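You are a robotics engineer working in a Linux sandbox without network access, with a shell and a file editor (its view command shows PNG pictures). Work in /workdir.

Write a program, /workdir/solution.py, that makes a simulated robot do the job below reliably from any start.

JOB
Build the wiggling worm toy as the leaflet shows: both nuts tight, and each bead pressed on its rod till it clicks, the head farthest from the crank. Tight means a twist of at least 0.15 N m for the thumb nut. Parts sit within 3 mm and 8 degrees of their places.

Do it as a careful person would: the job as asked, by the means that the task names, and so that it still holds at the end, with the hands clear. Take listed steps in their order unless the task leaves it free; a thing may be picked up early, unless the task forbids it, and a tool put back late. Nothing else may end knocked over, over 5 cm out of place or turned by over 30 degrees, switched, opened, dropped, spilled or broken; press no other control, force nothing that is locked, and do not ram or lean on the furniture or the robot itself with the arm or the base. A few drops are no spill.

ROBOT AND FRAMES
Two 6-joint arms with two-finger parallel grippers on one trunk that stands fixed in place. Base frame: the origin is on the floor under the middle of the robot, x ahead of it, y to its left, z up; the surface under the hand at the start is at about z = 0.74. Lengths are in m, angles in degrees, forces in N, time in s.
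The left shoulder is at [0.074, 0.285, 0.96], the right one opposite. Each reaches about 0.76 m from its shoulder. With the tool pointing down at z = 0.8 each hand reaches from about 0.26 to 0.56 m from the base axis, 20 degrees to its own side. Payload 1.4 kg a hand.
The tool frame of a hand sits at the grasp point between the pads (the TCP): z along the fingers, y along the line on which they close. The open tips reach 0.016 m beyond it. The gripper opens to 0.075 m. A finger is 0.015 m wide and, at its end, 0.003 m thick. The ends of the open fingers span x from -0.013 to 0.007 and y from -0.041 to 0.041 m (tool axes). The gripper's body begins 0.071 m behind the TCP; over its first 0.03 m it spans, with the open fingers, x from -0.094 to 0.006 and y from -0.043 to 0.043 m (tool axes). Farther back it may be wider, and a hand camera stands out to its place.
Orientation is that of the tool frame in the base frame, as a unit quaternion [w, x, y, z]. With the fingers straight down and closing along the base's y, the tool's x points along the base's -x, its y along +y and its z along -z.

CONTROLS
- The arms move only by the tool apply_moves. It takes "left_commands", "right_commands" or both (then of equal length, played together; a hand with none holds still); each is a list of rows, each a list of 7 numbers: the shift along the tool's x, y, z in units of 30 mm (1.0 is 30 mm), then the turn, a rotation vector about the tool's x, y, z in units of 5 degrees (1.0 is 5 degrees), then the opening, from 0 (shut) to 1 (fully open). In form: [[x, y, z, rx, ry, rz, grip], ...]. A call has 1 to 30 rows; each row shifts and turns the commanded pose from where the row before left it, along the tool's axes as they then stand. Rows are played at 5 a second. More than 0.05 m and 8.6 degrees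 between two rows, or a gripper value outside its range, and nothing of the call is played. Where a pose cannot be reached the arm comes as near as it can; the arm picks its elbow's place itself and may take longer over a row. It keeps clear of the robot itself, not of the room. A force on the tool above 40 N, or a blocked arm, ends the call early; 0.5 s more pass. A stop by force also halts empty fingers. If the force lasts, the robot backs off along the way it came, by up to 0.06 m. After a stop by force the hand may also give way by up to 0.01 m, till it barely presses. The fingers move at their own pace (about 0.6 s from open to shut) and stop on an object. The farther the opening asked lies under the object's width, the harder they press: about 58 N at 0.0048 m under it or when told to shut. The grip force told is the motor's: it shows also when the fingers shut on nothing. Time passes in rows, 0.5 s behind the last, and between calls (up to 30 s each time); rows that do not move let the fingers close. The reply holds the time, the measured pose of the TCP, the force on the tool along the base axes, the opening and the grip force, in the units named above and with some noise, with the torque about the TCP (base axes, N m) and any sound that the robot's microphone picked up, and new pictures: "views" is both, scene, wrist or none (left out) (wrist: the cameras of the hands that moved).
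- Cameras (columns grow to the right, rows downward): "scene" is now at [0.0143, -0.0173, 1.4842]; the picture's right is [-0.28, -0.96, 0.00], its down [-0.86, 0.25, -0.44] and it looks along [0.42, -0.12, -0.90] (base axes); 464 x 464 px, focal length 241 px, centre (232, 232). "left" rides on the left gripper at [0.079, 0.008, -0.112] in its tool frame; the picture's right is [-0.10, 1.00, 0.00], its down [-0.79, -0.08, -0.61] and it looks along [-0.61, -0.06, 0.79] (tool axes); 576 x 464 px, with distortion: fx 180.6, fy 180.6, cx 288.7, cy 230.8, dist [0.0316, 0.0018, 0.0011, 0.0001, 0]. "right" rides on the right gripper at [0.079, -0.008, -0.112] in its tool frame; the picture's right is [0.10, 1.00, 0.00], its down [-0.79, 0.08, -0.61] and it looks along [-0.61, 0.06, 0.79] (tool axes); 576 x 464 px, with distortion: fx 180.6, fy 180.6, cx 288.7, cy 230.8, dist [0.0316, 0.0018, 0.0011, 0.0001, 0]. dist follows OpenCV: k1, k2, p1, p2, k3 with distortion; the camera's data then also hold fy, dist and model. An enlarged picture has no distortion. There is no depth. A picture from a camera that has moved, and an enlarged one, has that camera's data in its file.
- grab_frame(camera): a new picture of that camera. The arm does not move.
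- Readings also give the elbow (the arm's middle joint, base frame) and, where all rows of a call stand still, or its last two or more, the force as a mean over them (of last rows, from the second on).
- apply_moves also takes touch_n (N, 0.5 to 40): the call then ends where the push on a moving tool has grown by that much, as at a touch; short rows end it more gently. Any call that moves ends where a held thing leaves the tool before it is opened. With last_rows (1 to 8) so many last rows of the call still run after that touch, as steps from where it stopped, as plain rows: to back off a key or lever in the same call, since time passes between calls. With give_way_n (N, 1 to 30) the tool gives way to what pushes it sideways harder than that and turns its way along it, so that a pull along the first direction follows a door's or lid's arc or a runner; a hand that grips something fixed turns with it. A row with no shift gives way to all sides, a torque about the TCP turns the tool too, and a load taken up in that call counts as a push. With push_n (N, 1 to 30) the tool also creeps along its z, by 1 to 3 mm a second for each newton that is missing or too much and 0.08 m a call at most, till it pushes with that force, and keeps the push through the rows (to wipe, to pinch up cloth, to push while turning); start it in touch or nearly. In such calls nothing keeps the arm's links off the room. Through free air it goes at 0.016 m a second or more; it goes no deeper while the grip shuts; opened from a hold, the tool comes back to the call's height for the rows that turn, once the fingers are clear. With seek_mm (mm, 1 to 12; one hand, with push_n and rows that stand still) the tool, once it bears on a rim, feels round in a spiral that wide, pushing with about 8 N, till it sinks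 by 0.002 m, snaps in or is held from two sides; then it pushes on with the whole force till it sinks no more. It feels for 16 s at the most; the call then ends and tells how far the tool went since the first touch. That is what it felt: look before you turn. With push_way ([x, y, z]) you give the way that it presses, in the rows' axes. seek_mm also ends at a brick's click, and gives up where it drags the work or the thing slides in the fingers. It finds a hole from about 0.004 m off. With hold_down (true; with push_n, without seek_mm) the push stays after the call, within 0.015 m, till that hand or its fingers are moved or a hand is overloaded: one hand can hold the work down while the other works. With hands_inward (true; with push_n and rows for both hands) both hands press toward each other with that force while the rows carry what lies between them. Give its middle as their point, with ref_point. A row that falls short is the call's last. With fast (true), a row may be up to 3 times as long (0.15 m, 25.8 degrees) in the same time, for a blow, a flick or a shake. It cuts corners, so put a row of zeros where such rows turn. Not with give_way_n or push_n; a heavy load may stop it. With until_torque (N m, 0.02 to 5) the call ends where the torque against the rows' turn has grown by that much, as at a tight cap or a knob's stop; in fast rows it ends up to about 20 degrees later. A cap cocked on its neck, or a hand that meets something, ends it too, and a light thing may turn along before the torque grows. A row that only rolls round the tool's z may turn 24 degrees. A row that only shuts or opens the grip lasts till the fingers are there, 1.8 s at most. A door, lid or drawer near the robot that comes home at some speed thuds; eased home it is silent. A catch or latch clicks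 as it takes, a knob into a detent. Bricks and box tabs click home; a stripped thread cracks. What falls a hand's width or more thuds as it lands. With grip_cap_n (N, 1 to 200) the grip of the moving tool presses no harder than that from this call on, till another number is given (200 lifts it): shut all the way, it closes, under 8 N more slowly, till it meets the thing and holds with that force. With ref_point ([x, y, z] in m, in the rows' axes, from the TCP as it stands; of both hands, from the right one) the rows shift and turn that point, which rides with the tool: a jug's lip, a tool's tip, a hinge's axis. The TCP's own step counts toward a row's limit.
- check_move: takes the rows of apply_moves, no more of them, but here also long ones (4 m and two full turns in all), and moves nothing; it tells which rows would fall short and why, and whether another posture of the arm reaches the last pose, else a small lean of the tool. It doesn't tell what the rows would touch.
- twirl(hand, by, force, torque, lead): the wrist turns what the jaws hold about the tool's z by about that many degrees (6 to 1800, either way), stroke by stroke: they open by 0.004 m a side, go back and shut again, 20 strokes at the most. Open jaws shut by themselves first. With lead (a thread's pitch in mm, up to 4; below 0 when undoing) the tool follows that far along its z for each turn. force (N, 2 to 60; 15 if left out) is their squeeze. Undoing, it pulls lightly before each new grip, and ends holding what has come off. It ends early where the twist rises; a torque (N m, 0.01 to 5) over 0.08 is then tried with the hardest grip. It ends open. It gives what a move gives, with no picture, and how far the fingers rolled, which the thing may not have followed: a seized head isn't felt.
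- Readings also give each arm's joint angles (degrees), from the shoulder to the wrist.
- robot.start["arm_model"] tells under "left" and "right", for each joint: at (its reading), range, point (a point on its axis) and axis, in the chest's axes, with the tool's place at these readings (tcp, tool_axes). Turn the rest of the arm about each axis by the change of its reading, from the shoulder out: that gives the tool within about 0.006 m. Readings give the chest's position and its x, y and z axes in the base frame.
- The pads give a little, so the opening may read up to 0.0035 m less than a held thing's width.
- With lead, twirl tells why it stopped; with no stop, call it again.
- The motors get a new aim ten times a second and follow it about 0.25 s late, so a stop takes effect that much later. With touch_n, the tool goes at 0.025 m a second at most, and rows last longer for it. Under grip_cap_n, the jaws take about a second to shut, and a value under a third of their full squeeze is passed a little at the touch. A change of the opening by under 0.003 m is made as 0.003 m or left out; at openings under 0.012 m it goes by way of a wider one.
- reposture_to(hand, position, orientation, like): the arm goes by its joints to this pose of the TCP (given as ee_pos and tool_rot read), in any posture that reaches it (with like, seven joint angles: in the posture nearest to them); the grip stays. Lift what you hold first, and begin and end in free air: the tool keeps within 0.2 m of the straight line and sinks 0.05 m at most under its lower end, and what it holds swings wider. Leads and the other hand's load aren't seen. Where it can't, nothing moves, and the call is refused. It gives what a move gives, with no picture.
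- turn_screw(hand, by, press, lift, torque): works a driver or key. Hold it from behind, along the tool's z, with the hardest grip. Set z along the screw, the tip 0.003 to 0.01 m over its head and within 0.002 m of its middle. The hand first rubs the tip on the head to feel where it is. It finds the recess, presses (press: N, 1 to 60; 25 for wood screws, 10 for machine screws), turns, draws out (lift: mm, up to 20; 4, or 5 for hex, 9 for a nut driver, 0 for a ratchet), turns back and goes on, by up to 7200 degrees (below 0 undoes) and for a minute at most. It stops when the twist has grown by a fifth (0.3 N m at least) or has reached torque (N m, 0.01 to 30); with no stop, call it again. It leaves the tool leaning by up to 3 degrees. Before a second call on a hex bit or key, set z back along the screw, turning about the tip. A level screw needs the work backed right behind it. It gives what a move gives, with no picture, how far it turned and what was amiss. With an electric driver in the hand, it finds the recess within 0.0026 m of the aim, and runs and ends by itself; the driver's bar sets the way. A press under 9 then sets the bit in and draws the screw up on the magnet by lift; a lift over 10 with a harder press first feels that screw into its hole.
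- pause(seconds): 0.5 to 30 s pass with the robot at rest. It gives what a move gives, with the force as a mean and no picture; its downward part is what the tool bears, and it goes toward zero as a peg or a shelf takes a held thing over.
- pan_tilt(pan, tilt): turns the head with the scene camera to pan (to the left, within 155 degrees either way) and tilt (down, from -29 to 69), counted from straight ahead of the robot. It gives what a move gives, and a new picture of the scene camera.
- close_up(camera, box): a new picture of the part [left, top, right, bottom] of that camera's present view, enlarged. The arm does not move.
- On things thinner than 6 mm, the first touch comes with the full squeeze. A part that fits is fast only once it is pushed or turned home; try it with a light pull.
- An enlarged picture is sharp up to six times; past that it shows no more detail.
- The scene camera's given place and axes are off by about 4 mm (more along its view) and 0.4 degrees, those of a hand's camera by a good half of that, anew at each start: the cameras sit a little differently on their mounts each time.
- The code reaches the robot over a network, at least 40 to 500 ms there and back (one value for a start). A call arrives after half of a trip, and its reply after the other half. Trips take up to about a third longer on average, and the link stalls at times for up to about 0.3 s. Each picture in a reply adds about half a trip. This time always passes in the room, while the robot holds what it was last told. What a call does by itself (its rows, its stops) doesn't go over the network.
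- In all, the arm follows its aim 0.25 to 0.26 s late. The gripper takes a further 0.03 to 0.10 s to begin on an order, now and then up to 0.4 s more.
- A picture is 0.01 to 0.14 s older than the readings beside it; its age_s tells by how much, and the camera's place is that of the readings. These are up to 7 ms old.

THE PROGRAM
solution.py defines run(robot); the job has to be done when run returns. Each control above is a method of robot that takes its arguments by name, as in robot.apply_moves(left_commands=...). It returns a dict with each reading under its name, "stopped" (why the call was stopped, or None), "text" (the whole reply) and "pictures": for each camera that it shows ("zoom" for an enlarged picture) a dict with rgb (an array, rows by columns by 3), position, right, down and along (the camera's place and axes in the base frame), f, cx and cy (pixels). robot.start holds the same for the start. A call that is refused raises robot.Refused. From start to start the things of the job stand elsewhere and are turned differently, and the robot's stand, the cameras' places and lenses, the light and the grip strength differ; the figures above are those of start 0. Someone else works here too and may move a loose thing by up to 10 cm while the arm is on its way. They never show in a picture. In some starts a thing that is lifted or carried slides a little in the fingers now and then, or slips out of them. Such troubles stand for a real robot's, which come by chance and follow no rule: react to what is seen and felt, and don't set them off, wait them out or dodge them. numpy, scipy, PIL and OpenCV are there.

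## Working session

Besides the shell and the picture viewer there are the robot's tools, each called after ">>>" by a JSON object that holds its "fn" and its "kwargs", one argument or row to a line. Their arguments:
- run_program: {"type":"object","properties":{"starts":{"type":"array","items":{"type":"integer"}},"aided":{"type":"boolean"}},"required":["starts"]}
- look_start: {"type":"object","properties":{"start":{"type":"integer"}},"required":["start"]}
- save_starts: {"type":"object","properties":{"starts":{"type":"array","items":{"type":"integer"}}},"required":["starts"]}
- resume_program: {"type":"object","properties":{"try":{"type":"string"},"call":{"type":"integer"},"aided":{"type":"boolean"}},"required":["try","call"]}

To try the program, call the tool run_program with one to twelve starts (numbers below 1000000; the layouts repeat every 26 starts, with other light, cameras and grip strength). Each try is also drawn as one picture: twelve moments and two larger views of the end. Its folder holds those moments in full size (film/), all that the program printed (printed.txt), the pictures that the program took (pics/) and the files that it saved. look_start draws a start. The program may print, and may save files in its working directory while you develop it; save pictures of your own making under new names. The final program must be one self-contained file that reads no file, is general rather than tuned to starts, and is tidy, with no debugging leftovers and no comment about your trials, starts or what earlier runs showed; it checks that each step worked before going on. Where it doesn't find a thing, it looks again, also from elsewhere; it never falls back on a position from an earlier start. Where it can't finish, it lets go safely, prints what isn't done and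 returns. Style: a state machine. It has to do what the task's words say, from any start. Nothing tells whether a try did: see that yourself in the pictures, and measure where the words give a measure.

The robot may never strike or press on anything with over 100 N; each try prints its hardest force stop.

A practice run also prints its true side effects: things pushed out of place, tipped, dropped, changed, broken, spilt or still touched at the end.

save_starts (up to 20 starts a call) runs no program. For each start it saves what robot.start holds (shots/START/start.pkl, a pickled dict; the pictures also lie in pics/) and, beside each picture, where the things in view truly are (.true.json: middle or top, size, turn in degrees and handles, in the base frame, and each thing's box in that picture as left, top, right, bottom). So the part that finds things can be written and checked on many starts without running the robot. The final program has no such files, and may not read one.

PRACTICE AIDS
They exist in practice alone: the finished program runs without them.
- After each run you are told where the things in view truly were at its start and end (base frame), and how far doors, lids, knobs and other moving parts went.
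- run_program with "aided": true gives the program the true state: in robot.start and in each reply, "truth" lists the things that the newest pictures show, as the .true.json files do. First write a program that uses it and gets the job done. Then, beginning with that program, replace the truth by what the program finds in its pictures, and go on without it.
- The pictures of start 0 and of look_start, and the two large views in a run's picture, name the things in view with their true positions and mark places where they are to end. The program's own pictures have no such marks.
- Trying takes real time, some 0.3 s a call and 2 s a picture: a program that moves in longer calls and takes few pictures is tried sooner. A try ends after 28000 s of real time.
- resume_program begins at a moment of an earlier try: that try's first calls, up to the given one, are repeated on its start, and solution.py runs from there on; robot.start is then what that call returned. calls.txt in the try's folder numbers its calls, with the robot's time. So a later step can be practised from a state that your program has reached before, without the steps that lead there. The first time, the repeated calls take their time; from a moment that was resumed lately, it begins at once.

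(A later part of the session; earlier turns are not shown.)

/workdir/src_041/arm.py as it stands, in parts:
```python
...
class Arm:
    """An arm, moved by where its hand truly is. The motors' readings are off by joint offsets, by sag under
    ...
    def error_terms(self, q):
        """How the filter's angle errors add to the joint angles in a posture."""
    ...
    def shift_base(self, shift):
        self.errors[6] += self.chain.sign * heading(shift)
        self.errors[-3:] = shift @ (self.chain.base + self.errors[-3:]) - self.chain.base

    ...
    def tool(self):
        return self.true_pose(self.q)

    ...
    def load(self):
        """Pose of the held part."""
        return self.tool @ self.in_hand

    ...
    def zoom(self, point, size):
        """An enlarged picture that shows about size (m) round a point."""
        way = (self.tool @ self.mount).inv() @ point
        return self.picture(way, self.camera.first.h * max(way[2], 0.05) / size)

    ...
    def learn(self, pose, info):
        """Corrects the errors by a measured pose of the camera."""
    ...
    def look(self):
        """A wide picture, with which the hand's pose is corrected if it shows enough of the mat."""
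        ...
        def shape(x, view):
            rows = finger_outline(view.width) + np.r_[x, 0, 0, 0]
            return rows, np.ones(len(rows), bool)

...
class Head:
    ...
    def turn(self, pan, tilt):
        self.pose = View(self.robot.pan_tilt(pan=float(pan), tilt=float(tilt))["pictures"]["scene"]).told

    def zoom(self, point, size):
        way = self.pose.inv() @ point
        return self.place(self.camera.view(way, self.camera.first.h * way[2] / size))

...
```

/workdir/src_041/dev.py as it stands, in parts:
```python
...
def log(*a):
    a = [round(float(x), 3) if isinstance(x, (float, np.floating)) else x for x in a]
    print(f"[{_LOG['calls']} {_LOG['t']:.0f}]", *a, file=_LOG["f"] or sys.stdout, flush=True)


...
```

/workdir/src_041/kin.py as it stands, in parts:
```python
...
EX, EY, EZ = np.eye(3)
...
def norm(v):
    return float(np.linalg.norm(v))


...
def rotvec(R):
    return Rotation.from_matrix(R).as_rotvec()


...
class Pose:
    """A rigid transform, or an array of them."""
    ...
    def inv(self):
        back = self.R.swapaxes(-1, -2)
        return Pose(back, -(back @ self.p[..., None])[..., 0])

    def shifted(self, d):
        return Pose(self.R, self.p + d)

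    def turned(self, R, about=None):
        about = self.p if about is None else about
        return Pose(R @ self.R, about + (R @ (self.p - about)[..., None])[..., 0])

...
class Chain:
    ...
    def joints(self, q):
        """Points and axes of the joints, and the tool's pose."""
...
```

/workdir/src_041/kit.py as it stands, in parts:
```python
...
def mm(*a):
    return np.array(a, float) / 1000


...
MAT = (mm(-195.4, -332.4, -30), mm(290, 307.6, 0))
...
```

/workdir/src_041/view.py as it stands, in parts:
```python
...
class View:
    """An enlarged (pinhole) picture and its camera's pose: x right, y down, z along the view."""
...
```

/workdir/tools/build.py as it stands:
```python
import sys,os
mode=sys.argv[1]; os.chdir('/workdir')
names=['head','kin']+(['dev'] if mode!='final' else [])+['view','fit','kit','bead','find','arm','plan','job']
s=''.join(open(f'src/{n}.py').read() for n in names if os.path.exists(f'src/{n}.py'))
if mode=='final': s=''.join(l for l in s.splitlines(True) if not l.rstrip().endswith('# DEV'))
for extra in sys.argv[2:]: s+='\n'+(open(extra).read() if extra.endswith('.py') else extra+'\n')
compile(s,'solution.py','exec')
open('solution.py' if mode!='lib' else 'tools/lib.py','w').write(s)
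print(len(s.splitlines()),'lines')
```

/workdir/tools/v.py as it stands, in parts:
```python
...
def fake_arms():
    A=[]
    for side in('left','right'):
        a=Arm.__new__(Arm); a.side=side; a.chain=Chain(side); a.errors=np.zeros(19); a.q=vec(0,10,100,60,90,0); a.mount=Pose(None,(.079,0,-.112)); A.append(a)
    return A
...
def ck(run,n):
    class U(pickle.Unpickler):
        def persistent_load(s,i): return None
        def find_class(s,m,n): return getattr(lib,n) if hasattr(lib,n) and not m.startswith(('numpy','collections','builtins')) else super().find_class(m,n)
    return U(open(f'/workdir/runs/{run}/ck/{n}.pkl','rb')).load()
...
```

```bash
cd /workdir; cat src/kin.py; sed -n '/class Stroke/,/^def best_stroke/p' src/plan.py; sed -n '/^def best_stroke/,/^$/p' src/plan.py
```

```text
import collections
import enum
import itertools

import cv2
import numpy as np
from scipy.spatial.transform import Rotation

# ---------------------------------------------------------------- geometry
EX, EY, EZ = np.eye(3)
DOWN = np.diag([-1.0, 1.0, -1.0])


def vec(*a):
    return np.array(a, float)


def norm(v):
    return float(np.linalg.norm(v))


def unit(v):
    return np.asarray(v, float) / max(norm(v), 1e-12)


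def rot(v):
    """Rotation matrix of a rotation vector in radians, or an array of them."""
    return cv2.Rodrigues(np.array(v, float))[0] if np.ndim(v) == 1 else Rotation.from_rotvec(v).as_matrix()


def turn(axis, degrees):
    return rot(np.multiply.outer(np.radians(degrees), unit(axis)))


def rotvec(R):
    return Rotation.from_matrix(R).as_rotvec()


def angle(a, b):
    return float(np.degrees(np.arccos(np.clip(unit(a) @ unit(b), -1, 1))))


def swing(a, b):
    """The shortest rotation that takes direction a to direction b."""
    n = np.cross(unit(a), unit(b))
    return turn(n, angle(a, b)) if norm(n) > 1e-9 else np.eye(3)


def wrap(degrees, period=360.0):
    return (degrees + period / 2) % period - period / 2


class Pose:
    """A rigid transform, or an array of them."""

    def __init__(self, R=None, p=(0, 0, 0)):
        self.R = np.eye(3) if R is None else np.array(R, float)
        self.p = np.array(p, float)

    def __matmul__(self, other):
        if isinstance(other, Pose):
            R = self.R @ other.R
            return Pose(1.5 * R - 0.5 * R @ R.swapaxes(-1, -2) @ R, (self.R @ other.p[..., None])[..., 0] + self.p)
        other = np.asarray(other, float)
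        return other @ self.R.swapaxes(-1, -2) + (self.p if other.ndim == 1 else self.p[..., None, :])

    def __getitem__(self, index):
        return Pose(self.R[index], self.p[index])

    def inv(self):
        back = self.R.swapaxes(-1, -2)
        return Pose(back, -(back @ self.p[..., None])[..., 0])

    def shifted(self, d):
        return Pose(self.R, self.p + d)

    def turned(self, R, about=None):
        about = self.p if about is None else about
        return Pose(R @ self.R, about + (R @ (self.p - about)[..., None])[..., 0])

    def towards(self, other, s):
        return Pose(rot(s * rotvec(other.R @ self.R.T)) @ self.R, self.p + s * (other.p - self.p))

    def gap(self, other):
        """Distance (m) and angle (degrees) to another pose."""
        return norm(other.p - self.p), np.degrees(norm(rotvec(other.R @ self.R.T)))


def stacked(poses):
    poses = list(poses)
    return Pose(np.reshape([pose.R for pose in poses], (-1, 3, 3)), np.reshape([pose.p for pose in poses], (-1, 3)))


def heading(pose):
    """By how many degrees a pose is turned about the vertical."""
    return float(np.degrees(np.arctan2(pose.R[1, 0], pose.R[0, 0])))


def tool_axes(yaw, pitch, lean=0.0):
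    """Fingers down, pitched about the closing line, leaned across it, then turned about the vertical."""
    return turn(EZ, yaw) @ turn(EX, lean) @ turn(EY, -pitch) @ DOWN


def combinations(*choices):
    return np.reshape(np.meshgrid(*choices), (len(choices), -1))


# ---------------------------------------------------------------- kinematics
class Chain:
    """One arm's joints; angles are in degrees, without the robot's idle third reading."""
    UPPER, FORE, DROP, OUT, MOTOR = 0.264, vec(0.245, 0, 0.060), 0.074, 0.020, 0.068
    TOOL = vec(0.044, 0, 0.1663)
    LOW = vec(-148, -20, 24, -88, 2, -118)
    HIGH = vec(173, 118, 175, 88, 178, 118)
    ZERO = vec(0, 0, 90, 90, 90, 0)

    def __init__(self, side):
        self.sign = -1.0 if side == "left" else 1.0
        self.base = vec(0.06, -0.3 * self.sign, 0.96)
        self.axes = [self.sign * EZ, EY, EY, EY, -self.sign * EX, -self.sign * EZ]
        self.links = [self.OUT * EX, self.UPPER * EZ, self.FORE, -self.DROP * EZ, 0 * EZ, DOWN @ self.TOOL]

    def joints(self, q):
        """Points and axes of the joints, and the tool's pose."""
        R, p, points, axes = np.eye(3), self.base + 0 * q[..., :3], [], []
        for axis, link, a in zip(self.axes, self.links, np.radians(q - self.ZERO).T):
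            R = R @ rot(a[..., None] * axis)
            points.append(p)
            axes.append(R @ axis)
            p = p + R @ link
        return np.stack(points, -2), np.stack(axes, -2), Pose(R @ DOWN, p)

    def pose(self, q):
        return self.joints(q)[2]

    def jacobian(self, q):
        points, axes, tool = self.joints(q)
        return np.vstack([np.cross(axes, tool.p - points).T, axes.T])

    def solve(self, T):
        """Joint angles for a pose, and by how much (m) the arm is short of full stretch."""
        x, y, z = (T.p - T.R @ self.TOOL - self.base).T
        a1 = np.arctan2(y, x)
        hand = (T.R @ DOWN).T
        ahead, left = (np.cos(a) * hand[:, 0] + np.sin(a) * hand[:, 1] for a in (a1, a1 + np.pi / 2))
        pitch = np.arctan2(ahead[2], hand[2, 2])
        a5, a6 = -np.arcsin(np.clip(left[2], -1, 1)), np.arctan2(left[0], left[1])
        r, z = np.hypot(x, y) - self.OUT + self.DROP * np.sin(pitch), z + self.DROP * np.cos(pitch)
        d, fore = np.hypot(r, z), norm(self.FORE)
        bend = np.arccos(np.clip((d * d - self.UPPER ** 2 - fore ** 2) / (2 * self.UPPER * fore), -1, 1))
        a2 = np.arctan2(r, z) - np.arctan2(fore * np.sin(bend), self.UPPER + fore * np.cos(bend))
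        a3 = bend - np.arctan2(self.FORE[0], self.FORE[2])
        s = self.sign
        return np.degrees([s * a1, a2, a3, pitch - a2 - a3, -s * a5, -s * a6]).T + self.ZERO, self.UPPER + fore - d

    def forearm(self, q):
        """Balls (x, y, z, radius) that fill the lower half of the forearm and the motor that stands out of the wrist."""
        a1, a2, a3, a4 = np.radians(q - self.ZERO).T[:4]
        elbow = self.OUT + 1j * self.UPPER * np.exp(-1j * a2)
        fore = complex(*self.FORE[::2]) * np.exp(-1j * (a2 + a3))
        motor = complex(self.MOTOR, -self.DROP) * np.exp(-1j * (a2 + a3 + a4))
        spots = elbow + np.array([0.6 * fore, 0.8 * fore, fore, fore + 0.5 * motor, fore + motor])
        balls = [spots.real * np.cos(a1), self.sign * spots.real * np.sin(a1), spots.imag, 0 * spots.imag]
        return np.transpose(balls) + np.r_[self.base, 0.042]
class Stroke(collections.namedtuple("Stroke", "arm pitch low high")):
    """The yaws between which an arm can turn something about the vertical."""

    def pose(self, point, yaw):
        return pinch(point, yaw, self.pitch)

    def sweep(self, point, start, end, shift=0 * EZ, **options):
        """Turns the hand about a point from one yaw to another, and shifts it on the way."""
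        parts = np.linspace(0, 1, int(abs(end - start) / 8.1) + 2)[1:]
        poses = self.pose(point, start + parts * (end - start)).shifted(np.outer(parts, shift))
        return self.arm.follow(self.arm.angles(poses), free=False, **options)

    def swing_back(self, point, start):
        """Brings open fingers back to the upper end, lifted so that their tips catch on nothing."""
        lifted = self.pose(point + 0.004 * EZ, np.linspace(start, self.high, int((self.high - start) / 8.1) + 2))
        self.arm.follow(self.arm.angles(stacked([*lifted, self.pose(point, self.high)])))


def best_stroke(arms, room, point, width, span):
def best_stroke(arms, room, point, width, span):
    """How to turn something at a point about the vertical, by a span (degrees) at a time if there is room."""
    yaws, best = np.arange(-270, 271, 10), (np.inf, None)
    for arm, pitch in itertools.product(arms, range(4, 65, 6)):
        efforts = arm.effort(room, pinch(point, yaws, pitch), width, LIFT)
        for n in range(2, int(span / 10) + 3):
            worst = np.lib.stride_tricks.sliding_window_view(efforts, n + 1).max(1)
            cost, i = worst.min() + ((pitch - 22) / 35) ** 2 + max(span - 10 * n, 0) / 15, np.argmin(worst)
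            if cost < best[0]:
                best = cost, Stroke(arm, pitch, yaws[i], yaws[i + n])
    return best[1]
```

```bash
cd /workdir; cat src/dev.py; ls runs/041_start209/dbg | head -30; ls runs/041_start209/dbg | wc -l; ls runs/041_start209/pics | wc -l; cat runs/041_start209/pics/150_zoom.json; grep -n "fingers\|MAT" runs/041_start209/log.txt | head; sed -n '/^def fit_grid/,/^def /p' src/view.py
```

```text
import os, pickle, sys, time
np.set_printoptions(precision=2, suppress=True, linewidth=200, legacy="1.25")
_LOG = {"f": None, "n": 0, "calls": 0, "t": 0.0, "truth": None}


def log(*a):
    a = [round(float(x), 3) if isinstance(x, (float, np.floating)) else x for x in a]
    print(f"[{_LOG['calls']} {_LOG['t']:.0f}]", *a, file=_LOG["f"] or sys.stdout, flush=True)


class Spy:
    def __init__(self, robot):
        self._r = robot
        _LOG["f"] = open("log.txt", "w")
        _LOG["truth"] = robot.start.get("truth")
        os.makedirs("dbg", exist_ok=True)

    def __getattr__(self, name):
        f = getattr(self._r, name)
        if name in ("start", "Refused"):
            return f

        def call(**kw):
            r = f(**kw)
            _LOG["calls"] += 1
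            _LOG["t"] = r.get("t", _LOG["t"])
            if r.get("truth"):
                _LOG["truth"] = r["truth"]
                for t in r["truth"]:
                    if t["name"] == "thumb nut" and 0.84 < t["centre"][2] < 0.856:
                        nuts = _LOG.setdefault("nuts", [])
                        n = next((n for n in nuts if norm(n[0] - t["centre"]) < 0.05), None)
                        if n is None:
                            nuts.append([np.array(t["centre"]), t["yaw"], 0.0])
                        else:
                            n[1], n[2] = t["yaw"], n[2] + wrap(n[1] - t["yaw"])
            known = ("t:", "stops so far", "left_", "right_", "chest", "head pan", "left joints", "right joints")
            extra = [l for l in r["text"].splitlines() if not l.startswith(known)]
            if extra and name not in ("close_up", "pan_tilt", "grab_frame"):
                log("   TEXT", " | ".join(extra)[:400])
            return r
        return call


def dbg(tag, views, fit=None, pts=None, **extra):
    """Saves views (with poses) for offline work."""
    views = views if isinstance(views, (list, tuple)) else [views]
    if _LOG["f"] is None:
        return
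    out = []
    for v in views:
        marks = None
        if fit is not None and getattr(fit, "count", 0):
            k = 0
            for w, rows, found in fit.marks:
                if w is v:
                    marks = (found, fit.good[k:k + len(rows)])
                k += len(rows)
        out.append(dict(jpg=cv2.imencode(".jpg", v.rgb[..., ::-1], [cv2.IMWRITE_JPEG_QUALITY, 96, cv2.IMWRITE_JPEG_SAMPLING_FACTOR, cv2.IMWRITE_JPEG_SAMPLING_FACTOR_444])[1], f=v.f, c=v.c, R=v.pose.R, p=v.pose.p,
                        blocked=np.packbits(v.blocked > 0.5), marks=marks, pts=pts))
    extra = {k: (v.R, v.p) if isinstance(v, Pose) else v for k, v in extra.items()}
    pickle.dump((out, extra), open(f"dbg/{_LOG['calls']:04d}_{tag}.pkl", "wb"))


def truth_near(p):
    T = _LOG["truth"]
    if not T:
        return None
    t = min(T, key=lambda t: norm(np.array(t["centre"]) - p))
    return t["name"], (np.array(t["centre"]) - p) * 1e3, {k: v for k, v in t.items() if k in ("yaw", "tilt", "turn")}


def truth_now(arm, p):
    if not _LOG["truth"]:
        return None
    return truth_near(p)[2], next((n[2] for n in _LOG.get("nuts", []) if norm(n[0] - p) < 0.05), None)


def true_sway(bench, i):
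    T = _LOG["truth"] or []
    bar = next((t for t in T if t["name"] == "guide bar"), None)
    if not bar:
        return ""
    off = np.array(bar["centre"]) - bench.home("bar", 0)[0].p
    axis = bench.home("rod", i)[0].p + off
    near = [t for t in T if norm((np.array(t["centre"]) - axis)[:2]) < 0.012 and t is not bar]
    return " ".join(f"{t['name'][-4:]} {((np.array(t['centre']) - axis)[:2] * 1e3).round(1)} t{t.get('tilt')}" for t in near)


RESUME, ONLY, STOP_AT = None, None, None


def _module():
    import types
    m = types.ModuleType(__name__)
    m.__dict__.update(globals())
    sys.modules[__name__] = m


def dev_hook(job, state):
    if state is State.CHOOSE:
        _module()

        class P(pickle.Pickler):
            def persistent_id(self, o):
                return "robot" if isinstance(o, Spy) else "refused" if o is job.troubles[2] else "big" if isinstance(o, np.ndarray) and o.size > 1e5 else None
        os.makedirs("ck", exist_ok=True)
        P(open(f"ck/{_LOG['calls']}.pkl", "wb")).dump(job)
        if job.todo and job.todo[0] == STOP_AT:
            state = State.GIVE_UP
    if os.path.exists("/workdir/STOP") or os.path.exists("STOP"):
        raise SystemExit
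    log(state.name, job.todo[:1] if state is State.CHOOSE else "")
    return state


def dev_run(robot):
    robot = Spy(robot)
    resume = RESUME and robot.start["t"] > 0
    if resume:
        _module()

        class U(pickle.Unpickler):
            def persistent_load(self, i):
                return robot if i == "robot" else robot.Refused if i == "refused" else None
        _LOG["calls"], Bench.leeway = RESUME[1], 0.0
        job = U(open(f"/workdir/runs/{RESUME[0]}/ck/{RESUME[1]}.pkl", "rb")).load()
    else:
        job = Job(robot)
    if ONLY:
        job.todo = [s for s in job.todo if ONLY(*s)]
    job.run(State.CHOOSE if resume else State.SURVEY)
    log("END", job.todo, "cpu", time.process_time())
    return True
0010_survey.pkl
0035_loose_card.pkl
0038_loose_card.pkl
0046_hand_card.pkl
0049_toy.pkl
0050_hand_card.pkl
0060_toy.pkl
0061_hand_card.pkl
0065_fitted_card.pkl
0065_toy.pkl
0069_loose_bar.pkl
0073_loose_bar.pkl
0078_hand_bar.pkl
0081_toy.pkl
0082_hand_bar.pkl
0092_toy.pkl
0093_hand_bar.pkl
0097_fitted_bar.pkl
0097_toy.pkl
0101_loose_nut.pkl
0110_hand_nut.pkl
0113_toy.pkl
0114_hand_nut.pkl
0130_toy.pkl
0131_hand_nut.pkl
0138_toy.pkl
0139_hand_nut.pkl
0143_toy.pkl
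0144_fitted_nut.pkl
0150_toy.pkl
391
1326
{"position": [0.0247, 0.0001, 1.4921], "right": [0.0009, -1.0, 0.0], "down": [-0.8387, -0.0008, -0.5446], "along": [0.5446, 0.0005, -0.8387], "f": 1099.7, "cx": 90.5, "cy": 281.1, "age_s": 0.032}6:[15 21] fingers left [ 0.76  0.81 -0.14] 0.819
10:[26 42] fingers right [-1.34 -1.47  1.4 ] 0.69
1018:[1215 1590] TROUBLE Hindered("something is in the fingers' way")
def fit_grid(views, mat, guess, spread=0.02, twist=8.0):
    """Pose of a camera from the mat's grid in its views, near a guess that is good to spread (m) and
    twist (degrees). Gives the pose and its information matrix (shift, turn), or None."""
    rays, planes, focal = [], [], []
    for view in views:
        uv, n, _ = grid_points(view)
        d = np.c_[(uv - view.c) / view.f, np.ones(len(uv))]
        rays.append(d)
        planes.append(np.c_[n, -np.sum(n * d[:, :2], 1)])
        focal.append(np.full(len(uv), view.f))
    rays, planes, focal = np.vstack(rays), np.vstack(planes), np.concatenate(focal)
    start = mat.inv() @ guess
    R, p = start.R, start.p.copy()
    low = (rays @ R[2]) / np.linalg.norm(rays, axis=1) < -0.35
    rays, planes, focal = rays[low], planes[low], focal[low]
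    if len(rays) < 80:
        return None
    planes = planes / np.linalg.norm(planes, axis=1, keepdims=True)
    index = np.arange(len(rays))
    for limit in (0.25, 0.18, 0.12, 0.08, 0.06, 0.05):
        n = planes @ R.T
        along = np.argmin(np.abs(n[:, :2]), 1)
        r, J = n[index, along], np.cross(n, np.eye(3)[along])
        if twist < 1.5:
            break
        w = tukey(r, limit) / 0.1 ** 2
        hold = np.radians(twist) ** -2
        R = rot(-np.linalg.solve(J.T @ (J * w[:, None]) + hold * np.eye(3),
                                 J.T @ (w * r) + hold * rotvec(R @ start.R.T))) @ R
    keep = np.abs(r) < 0.08
    rays, across, focal = rays[keep], 1 - along[keep], focal[keep]
    if min(np.sum(across == 0), np.sum(across == 1)) < 25:
        return None
    index = np.arange(len(rays))
    d = rays @ R.T
    slope = -d[index, across] / d[:, 2]
    bins, found = 50, []
    offsets = wrap(-(np.arange(bins) + 0.5) * GRID / bins, GRID)
    kernel = np.fft.rfft(np.exp(-0.5 * (wrap(np.arange(bins), bins) / 1.2) ** 2))
    for dz in np.arange(-spread * 1.5, spread * 1.5 + 1e-9, min(p[2] / 150, spread / 2)):
        shift, score = vec(0, 0, dz), 0.0
        for k in (0, 1):
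            phase = (p[k] + (p[2] + dz) * slope[across == k]) % GRID
            votes = np.fft.irfft(np.fft.rfft(np.histogram(phase, bins, (0, GRID))[0]) * kernel, bins)
            votes *= np.exp(-0.1 * (offsets / spread) ** 2)
            shift[k], score = offsets[np.argmax(votes)], score + votes.max()
        found.append((score * np.exp(-0.03 * (dz / spread) ** 2), shift))
    p = p + max(found, key=lambda f: f[0])[1]
    hold = np.diag([spread ** -2] * 3 + [np.radians(twist) ** -2] * 3)
    line = np.eye(3)[1 - across]
    for limit in (10, 7, 5, 3.5, 2.5, 1.5, 1.2, 1.0):
        d = rays @ R.T
        to = np.tile(-p, (len(d), 1))
        to[index, across] += GRID * np.round((p[across] - p[2] * d[index, across] / d[:, 2]) / GRID)
        n = np.cross(to, line)
        gain = focal / np.linalg.norm((n @ R)[:, :2], axis=1)
        r = gain * np.sum(n * d, 1)
        J = gain[:, None] * np.c_[-np.cross(line, d), np.cross(d, n)]
        w = tukey(r, limit)
        info = J.T @ (J * w[:, None])
        step = -np.linalg.solve(info + hold, J.T @ (w * r) + hold @ np.r_[p - start.p, rotvec(R @ start.R.T)])
        p, R = p + step[:3], rot(step[3:]) @ R
    good = np.abs(r) < 0.8
    fit_grid.last = (len(r), good.mean(), np.std(r[good]), np.sum(good & (across == 0)), np.sum(good & (across == 1)))  # DEV
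    if good.mean() < 0.82 or min(np.sum(good & (across == 0)), np.sum(good & (across == 1))) < 25:
        return None
    return mat @ Pose(R, p), info
```

```bash
cd /workdir; sed -n 1,24p runs/041_start209/calls.txt | cut -c1-150; ls runs/041_start209/pics | grep json | head -22 | tr '\n' ' '; cat runs/041_start209/pics/000_left.json; sed -n '/^class View/,/^def grid_points/p' src/view.py; ls runs/040_start185
```

```text
1 2.7 s apply_moves
2 6.0 s apply_moves
3 7.3 s pan_tilt
4 7.5 s close_up
5 7.7 s close_up
6 8.0 s close_up
7 8.2 s close_up
8 8.4 s close_up
9 8.7 s close_up
10 8.9 s close_up
11 18.3 s apply_moves
12 19.7 s apply_moves
13 19.9 s close_up
14 21.2 s apply_moves
15 21.3 s close_up
16 21.7 s close_up
17 24.9 s apply_moves
18 25.0 s close_up
19 29.0 s apply_moves
20 29.1 s close_up
21 35.5 s apply_moves
22 38.8 s apply_moves
23 40.3 s apply_moves
24 40.4 s close_up
000_left.json 000_right.json 000_scene.json 004_scene.json 005_zoom.json 006_zoom.json 007_zoom.json 008_zoom.json 009_zoom.json 010_zoom.json 011_zoom.json 015_zoom.json 017_zoom.json 018_zoom.json 021_zoom.json 023_zoom.json 028_zoom.json 031_zoom.json 032_zoom.json 034_zoom.json 037_zoom.json 040_zoom.json {"position": [0.2146, 0.415, 1.086], "right": [0.0988, 0.9951, 0.0075], "down": [0.7915, -0.0832, 0.6055], "along": [0.6032, -0.0539, -0.7957], "f": 180.6, "cx": 288.7, "cy": 230.8, "fy": 180.6, "dist": [0.0316, 0.0018, 0.0011, 0.0001, 0], "model": "radial", "age_s": 0.039}class View:
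    """An enlarged (pinhole) picture and its camera's pose: x right, y down, z along the view."""

    def __init__(self, picture, gain=1.0):
        self.rgb = np.clip(np.asarray(picture["rgb"]) * gain + 0.5, 0, 255).astype(np.uint8)
        self.h, self.w = self.rgb.shape[:2]
        self.f = float(picture["f"])
        self.c = vec(picture["cx"], picture["cy"]) - 0.5
        u, _, vt = np.linalg.svd(np.array([picture[k] for k in ("right", "down", "along")]).T)
        self.told = Pose(u @ vt, picture["position"])
        self.pose = self.told
        self.img = cv2.GaussianBlur(self.rgb.astype(np.float32), (0, 0), 0.7)
        self.hue, self.sat, self.val = cv2.split(cv2.cvtColor(self.img / 255, cv2.COLOR_RGB2HSV))
        self.blocked = np.zeros((self.h, self.w), np.float32)

    def project(self, X):
        c = (np.asarray(X, float) - self.pose.p) @ self.pose.R
        return self.f * c[..., :2] / np.maximum(c[..., 2:], 1e-4) + self.c

    def rays(self, uv):
        xy = (np.asarray(uv, float) - self.c) / self.f
        d = np.concatenate([xy, np.ones_like(xy[..., :1])], -1) @ self.pose.R.T
        return d / np.linalg.norm(d, axis=-1, keepdims=True)

    def on_level(self, uv, z):
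        d = self.rays(uv)
        return self.pose.p + d * (z - self.pose.p[2]) / np.minimum(d[..., 2:], -1e-3)

    def scale(self, X):
        """Pixels per metre at a point."""
        return self.f / np.maximum((np.asarray(X) - self.pose.p) @ self.pose.R[:, 2], 1e-3)

    def inside(self, uv, margin=2.0):
        uv = np.asarray(uv)
        return np.all((uv >= margin) & (uv <= vec(self.w, self.h) - 1 - margin), -1)

    def sample(self, uv, image=None):
        image = self.img if image is None else image
        uv = np.clip(uv, 0, vec(self.w, self.h) - 1.001)
        i = uv.astype(int)
        x, y, fx, fy = i[..., 0], i[..., 1], (uv - i)[..., 0], (uv - i)[..., 1]
        if image.ndim == 3:
            fx, fy = fx[..., None], fy[..., None]
        return ((image[y, x] * (1 - fx) + image[y, x + 1] * fx) * (1 - fy)
                + (image[y + 1, x] * (1 - fx) + image[y + 1, x + 1] * fx) * fy)

    def plan(self, centre, half, step, image=None):
        """The picture laid out on a level plane: rows run along -x, columns along -y."""
        a, b = (np.arange(h, -h, -step) for h in half)
        X = np.stack(np.broadcast_arrays(a[:, None], b[None, :], 0.0), -1) + centre
        uv = self.project(X)
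        return self.sample(uv, image), self.inside(uv), X

    def block(self, points):
        """Marks what a convex piece of the robot with these corners hides."""
        hull = cv2.convexHull(np.clip(self.project(points), -2e4, 2e4).round().astype(np.int32))
        cv2.fillConvexPoly(self.blocked, hull, 1.0)
        cv2.polylines(self.blocked, [hull], True, 1.0, 7)

    def mat_mask(self):
        return (self.hue > 118) & (self.hue < 185) & (self.sat > 0.16) & (self.sat < 0.62) & (self.val > 0.1)


class Camera:
    def __init__(self, robot, name):
        picture = robot.start["pictures"][name]
        self.robot, self.name, self.first = robot, name, View(picture)
        grey = self.first.img[(self.first.val > 0.15) & (self.first.val < 0.92) & ~self.first.mat_mask()] + 0.1
        self.gain = WARM_WHITE / np.median(grey / grey[:, 1:2], 0)

    def view(self, way, focal):
        """An enlarged picture with about this focal length, round a direction in the camera's axes."""
        size = vec(self.first.w, self.first.h)
        half = size / 2 * np.clip(self.first.f / focal, 1 / 6, 0.98)
        middle = self.first.c + self.first.f * way[:2] / max(way[2], 0.2 * norm(way))
        middle = np.clip(middle, half + 1, size - half - 1)
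        box = [round(float(x), 2) for x in (*(middle - half), *(middle + half))]
        return View(self.robot.close_up(camera=self.name, box=box)["pictures"]["zoom"], self.gain)


def shrink(mask, n):
    return cv2.erode(mask.astype(np.uint8), cv2.getStructuringElement(cv2.MORPH_ELLIPSE, (2 * n + 1,) * 2)) > 0


def grow(mask, n):
    return ~shrink(~mask, n)


def grid_points(view):
calls.txt
ck
dbg
film
film.png
log.txt
pics
printed.txt
solution.py
```

```bash
cd /workdir; python3 tools/build.py lib; grep -c close_up runs/041_start209/calls.txt; ls runs/041_start209/pics | grep -c "zoom.json"
cat > tools/m1.py <<'E'
# dataset of (q, measured camera pose, info) for each look
import sys,re
from v import *
from PIL import Image
def data(run):
    D=f'/workdir/runs/{run}'
    calls=[int(l.split()[0]) for l in open(D+'/calls.txt') if 'close_up' in l]
    pics=sorted(glob.glob(D+'/pics/*_zoom.json'),key=lambda f:int(os.path.basename(f).split('_')[0]))
    pic=dict(zip(calls,pics))
    first=min(int(os.path.basename(f)[:-4]) for f in glob.glob(D+'/ck/*.pkl'))
    job=ck(run,first); A={a.side:a for a in job.arms}; out={'left':[],'right':[]}
    for a in job.arms:
        a.errors,a.doubt,a.fixes=np.zeros(19),np.diag(a.PRIOR**2),0
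    state='';shift=Pose();step=''
    for l in open(D+'/log.txt'):
        m=re.match(r'\[(\d+) (\d+)\] (.*)',l)
        if not m: continue
        n,t,s=int(m[1]),int(m[2]),m[3]
        if re.match(r'[A-Z_]+ ',s): state=s.split()[0]
        if s.startswith('CHOOSE'): step=s[7:].strip()
        if s.startswith('   MAT'):
            x,y,yaw=map(float,s.split()[1:4]); sh=Pose().turned(turn(EZ,yaw),job.arms[0].mat.p).shifted(mm(x,y,0))
            shift=sh@shift
            for a in job.arms: a.shift_base(sh)
        if s.startswith('   look') and 'no grid' not in s:
            if n not in pic: break
            a=A[s.split()[1]]; J=json.load(open(pic[n])); assert abs(J['f']-320)<3,(n,J)
            J['rgb']=np.array(Image.open(pic[n][:-4]+'png').convert('RGB'))
            v=View(J,a.camera.gain); a.camera.view=lambda w,f:v
            got=[]; L=a.learn
            a.learn=lambda p,i:(got.append((p,i,a.tool@a.mount)),Arm.learn(a,p,i))
            a.width=.04
            a.look(); del a.learn
            if got:
                P=shift.inv()@got[0][0]
                out[a.side].append(dict(n=n,t=t,state=state,step=step,q=a.q,R=P.R,p=P.p,info=got[0][1]))
    for a in job.arms: out[a.side+'_mount']=(a.mount.R,a.mount.p); out[a.side+'_told']=(a.told_mount.R,a.told_mount.p)
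    return out
lib.log=lambda *a:None
for run in sys.argv[1:]:
    o=data(run); pickle.dump(o,open(f'/workdir/v/m_{run}.pkl','wb')); print(run,len(o['left']),len(o['right']),flush=True)
E
cd tools; R=$(cd ../runs; ls -d 041_*); time (echo $R | xargs -n6 -P2 python3 m1.py)
```

```text
2678 lines
659
659Traceback (most recent call last):
  File "/workdir/tools/m1.py", line 41, in <module>
    o=data(run); pickle.dump(o,open(f'/workdir/v/m_{run}.pkl','wb')); print(run,len(o['left']),len(o['right']),flush=True)
  File "/workdir/tools/m1.py", line 27, in data
    a=A[s.split()[1]]; J=json.load(open(pic[n])); assert abs(J['f']-320)<3,(n,J)
                                                         ^^^^^^^^^^^^^^^^^
AssertionError: (16, {'position': [0.179, 0.1131, 1.0343], 'right': [0.0967, 0.9949, 0.0274], 'down': [0.5996, -0.0802, 0.7963], 'along': [0.7944, -0.0606, -0.6043], 'f': 328.7, 'cx': 288.8, 'cy': 393.4, 'age_s': 0.102})
Traceback (most recent call last):
  File "/workdir/tools/m1.py", line 41, in <module>
    o=data(run); pickle.dump(o,open(f'/workdir/v/m_{run}.pkl','wb')); print(run,len(o['left']),len(o['right']),flush=True)
  File "/workdir/tools/m1.py", line 27, in data
    a=A[s.split()[1]]; J=json.load(open(pic[n])); assert abs(J['f']-320)<3,(n,J)
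                                                         ^^^^^^^^^^^^^^^^^
AssertionError: (16, {'position': [0.3766, 0.1154, 1.0345], 'right': [0.0909, 0.9955, 0.028], 'down': [0.5987, -0.0771, 0.7972], 'along': [0.7958, -0.0558, -0.603], 'f': 328.7, 'cx': 288.8, 'cy': 393.4, 'age_s': 0.042})

real	0m0.597s
user	0m0.954s
sys	0m0.086s
```

```bash
cd /workdir/tools; sed -i "s/-320)<3,/-320)<40,/" m1.py; R=$(cd ../runs; ls -d 041_*); time (echo $R | xargs -n6 -P2 python3 m1.py);  R=$(cd ../runs; ls -d 040_*); time (echo $R | xargs -n6 -P2 python3 m1.py)
```

```text
041_start208 58 66
041_start217 107 197
041_start209 75 195
041_start224 136 119
041_start210 116 180
041_start225 102 190
041_start212 220 94
041_start226 102 170
041_start214 65 210
041_start231 45 201
041_start232 154 110
041_start216 171 167
040_start196 64 165
040_start185 52 212
040_start197 166 104
040_start189 117 128
040_start201 92 196
040_start192 71 201
040_start202 162 97
040_start193 79 195
040_start194 84 199
040_start203 112 187
040_start204 84 167
040_start195 168 106
real	1m3.777s
user	1m53.713s
sys	0m10.108s

real	1m4.278s
user	1m52.191s
sys	0m12.166s
```

```bash
cd /workdir/tools; cat > m2.py <<'E'
from v import *
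def arms(pat='*'):
    for f in sorted(glob.glob(f'/workdir/v/m_{pat}.pkl')):
        o=pickle.load(open(f,'rb'))
        for a in fake_arms():
            a.mount=Pose(*o[a.side+'_mount']); a.name=f[-7:-4]+a.side[0]; a.D=o[a.side]; a.told=Pose(*o[a.side+'_told']); yield a
def lin(a):
    q=np.array([d['q'] for d in a.D]); M=Pose([d['R'] for d in a.D],[d['p'] for d in a.D])
    keep=np.r_[True,np.linalg.norm(np.diff(q,axis=0),axis=1)>3]
    q,M=q[keep],M[keep]
    terms=a.error_terms(q); W=np.r_[[1/.0005]*3,[1/.002]*3]
    for it in range(5):
        qq=q+terms@a.errors[:-3]
        pts,axes,tool=a.chain.joints(qq); cam=(tool@a.mount); camp=cam.p.copy(); cam=cam.shifted(a.errors[-3:])
        J=np.radians(np.concatenate([np.cross(axes,camp[:,None]-pts),axes],2)).swapaxes(1,2)
        H=np.concatenate([J@terms,np.broadcast_to(np.eye(6,3),(len(q),6,3))],2)[...,6:]
        r=np.c_[M.p-cam.p,rotvec(M.R@cam.R.swapaxes(1,2))]
        if it<4:
            A=(H*W[:,None]).reshape(-1,13); P=np.diag(Arm.PRIOR[6:]**-2.)
            a.errors[6:]+=np.linalg.solve(A.T@A+P,A.T@(r*W).ravel()-P@a.errors[6:])
    middles=np.concatenate([(pts[:,1:5]+pts[:,2:])/2,tool@[mm(-44,0,-90)]],1)
    mom=a.MASSES@((middles[:,None]-pts[:,:,None])*np.triu(np.ones((6,6)))[:,1:,None]); tq=9.81*(axes[...,1]*mom[...,0]-axes[...,0]*mom[...,1])
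    F={}
    def twist(ax,pt): return np.c_[np.cross(ax,camp-pt),ax+0*camp][...,None]
    def sh(ax): return np.c_[ax+0*camp,0*camp][...,None]
    for k,n in enumerate('xyz'):
        F['mt'+n]=sh(tool.R[:,:,k])*.001; F['mr'+n]=twist(tool.R[:,:,k],camp)*np.pi/180
    F['btx']=twist(EX,a.chain.base)*np.pi/180; F['bty']=twist(EY,a.chain.base)*np.pi/180
    for j in range(6):
        F[f'gear{j+1}']=J[...,j:j+1]*(q[:,j]/100)[:,None,None]
        F[f'harm{j+1}']=J[...,j:j+1]*np.c_[np.sin(np.radians(q[:,j])),np.cos(np.radians(q[:,j]))][:,None]
        if j: F[f'sign{j+1}']=J[...,j:j+1]*np.sign(tq[:,j])[:,None,None]
        if j<5:
            u=pts[:,j+1]-pts[:,j]; 
            c=np.cross(axes[:,j],axes[:,j+1]) if j in(0,3,4) else u/np.linalg.norm(u,axis=1,keepdims=True)
            for n,ax in zip('abc',(axes[:,j],c,np.cross(axes[:,j],c))):
                F[f'l{j+1}{n}']=sh(ax)*.001; F[f'r{j+1}{n}']=twist(ax,pts[:,j+1])*np.pi/180
    for j in (3,4,5):
        for k,n in enumerate('xyz'):
            F[f'cm{j+1}{n}']=J[...,j:j+1]*np.sum(axes[:,j]*np.cross(tool.R[:,:,k],-EZ),1)[:,None,None]
    a.H,a.r,a.F,a.W,a.Q=H,r,F,W,q
    return a
def solve(a,names):
    H=np.concatenate([a.H]+[a.F[n] for n in names],2); A=(H*a.W[:,None]).reshape(-1,H.shape[2])
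    P=np.diag(np.r_[Arm.PRIOR[6:],[10.]*(H.shape[2]-13)]**-2.); e=np.r_[a.errors[6:],np.zeros(H.shape[2]-13)]
    x=np.linalg.solve(A.T@A+P,A.T@(a.r*a.W).ravel()-P@e); r=a.r-H@x
    return x+e,np.sqrt(np.mean(np.sum(r[:,:3]**2,1)))*1e3,np.degrees(np.sqrt(np.mean(np.sum(r[:,3:]**2,1)))),np.sqrt(np.mean((r*a.W)**2))
if __name__=='__main__':
    A=[lin(a) for a in arms()]
    print(' '.join(f'{a.name}:{solve(a,[])[1]:.1f}/{solve(a,[])[2]:.2f}' for a in A))
    chosen=[]
    for it in range(8):
        s={n:np.sqrt(np.mean([solve(a,chosen+[n])[3]**2 for a in A])) for n in A[0].F if n not in chosen}
        best=sorted(s,key=s.get)[:6]
        print(round(np.sqrt(np.mean([solve(a,chosen)[3]**2 for a in A])),3),[(n,round(s[n],3)) for n in best]); chosen.append(best[0])
    print(' '.join(f'{a.name}:{solve(a,chosen)[1]:.1f}/{solve(a,chosen)[2]:.2f}' for a in A))
    X=np.array([solve(a,chosen)[0] for a in A]); X[:,10:13]*=1e3; print(chosen); print(X.mean(0)); print(X.std(0))
E
time python3 m2.py
```

```text
185l:1.5/0.41 185r:1.4/0.38 189l:1.5/0.45 189r:1.3/0.30 192l:1.7/0.32 192r:1.8/0.36 193l:1.0/0.32 193r:1.3/0.37 194l:1.4/0.36 194r:1.5/0.30 195l:1.4/0.34 195r:1.4/0.28 196l:1.4/0.30 196r:1.6/0.64 197l:1.1/0.32 197r:1.5/0.41 201l:1.4/0.29 201r:1.9/0.47 202l:1.6/0.39 202r:1.4/0.35 203l:1.0/0.23 203r:1.5/0.31 204l:1.5/0.32 204r:1.4/0.34 208l:2.3/0.56 208r:1.1/0.44 209l:4.2/0.37 209r:1.3/0.29 210l:1.2/0.31 210r:1.2/0.33 212l:1.8/0.38 212r:1.0/0.28 214l:1.8/0.31 214r:1.2/0.33 216l:1.7/0.49 216r:6.1/0.58 217l:1.1/0.20 217r:1.6/0.29 224l:1.2/0.43 224r:0.9/0.22 225l:1.4/0.33 225r:1.8/0.48 226l:1.3/0.42 226r:1.6/0.27 231l:1.3/0.34 231r:1.7/0.53 232l:1.5/0.51 232r:1.2/0.33
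1.983 [('bty', 1.514), ('r2b', 1.849), ('r1b', 1.913), ('btx', 1.916), ('r2c', 1.941), ('harm5', 1.949)]
1.514 [('r2b', 1.449), ('r2c', 1.473), ('mrx', 1.473), ('mtx', 1.48), ('harm1', 1.485), ('r3c', 1.486)]
1.449 [('mrx', 1.406), ('harm1', 1.415), ('mtx', 1.42), ('gear1', 1.425), ('l3b', 1.425), ('mtz', 1.428)]
1.406 [('harm1', 1.373), ('mtx', 1.377), ('gear1', 1.383), ('mtz', 1.384), ('l5c', 1.384), ('l3b', 1.387)]
1.373 [('mtx', 1.344), ('l5c', 1.352), ('mtz', 1.352), ('harm2', 1.355), ('mry', 1.356), ('harm5', 1.356)]
1.344 [('harm2', 1.326), ('harm5', 1.327), ('mrz', 1.327), ('mty', 1.327), ('cm5y', 1.328), ('btx', 1.329)]
1.326 [('harm5', 1.309), ('mty', 1.31), ('mrz', 1.31), ('cm5y', 1.31), ('r3c', 1.312), ('btx', 1.313)]
1.309 [('mty', 1.293), ('mrz', 1.293), ('btx', 1.296), ('l4b', 1.296), ('mry', 1.297), ('r3c', 1.298)]
185l:1.1/0.26 185r:1.1/0.20 189l:1.0/0.20 189r:0.8/0.14 192l:1.4/0.25 192r:1.6/0.18 193l:0.8/0.19 193r:0.9/0.16 194l:1.1/0.22 194r:1.0/0.14 195l:1.3/0.27 195r:0.9/0.14 196l:0.8/0.15 196r:1.2/0.27 197l:0.8/0.16 197r:0.9/0.17 201l:1.1/0.23 201r:1.6/0.28 202l:0.9/0.16 202r:0.8/0.17 203l:0.9/0.15 203r:1.1/0.19 204l:0.9/0.16 204r:1.1/0.15 208l:0.7/0.22 208r:0.7/0.16 209l:2.8/0.39 209r:1.1/0.21 210l:1.1/0.24 210r:1.0/0.18 212l:1.5/0.29 212r:0.7/0.14 214l:1.4/0.24 214r:0.9/0.15 216l:1.2/0.22 216r:4.2/0.57 217l:1.0/0.15 217r:1.3/0.16 224l:0.9/0.17 224r:0.7/0.15 225l:1.1/0.23 225r:1.3/0.25 226l:1.0/0.25 226r:1.3/0.22 231l:0.8/0.19 231r:1.0/0.20 232l:0.8/0.15 232r:0.7/0.16
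['bty', 'r2b', 'mrx', 'harm1', 'mtx', 'harm2', 'harm5', 'mty']
[-0.34  0.64  0.11  0.29  1.06  0.28  0.07  0.02  0.41 -0.32  0.19  0.4  -0.13 -0.94  0.15 -0.02  0.12  0.54 -0.49 -0.52 -0.33 -1.    0.67 -0.04]
[ 0.91  0.84  0.55  2.47  2.14  2.1   0.2   0.13  0.17  1.26 10.38  2.93  2.38  0.43  0.56  0.21  0.43  0.87  0.61  2.03  0.63  1.63  0.49  0.56]
real	0m3.012s
user	0m3.154s
sys	0m0.052s
```

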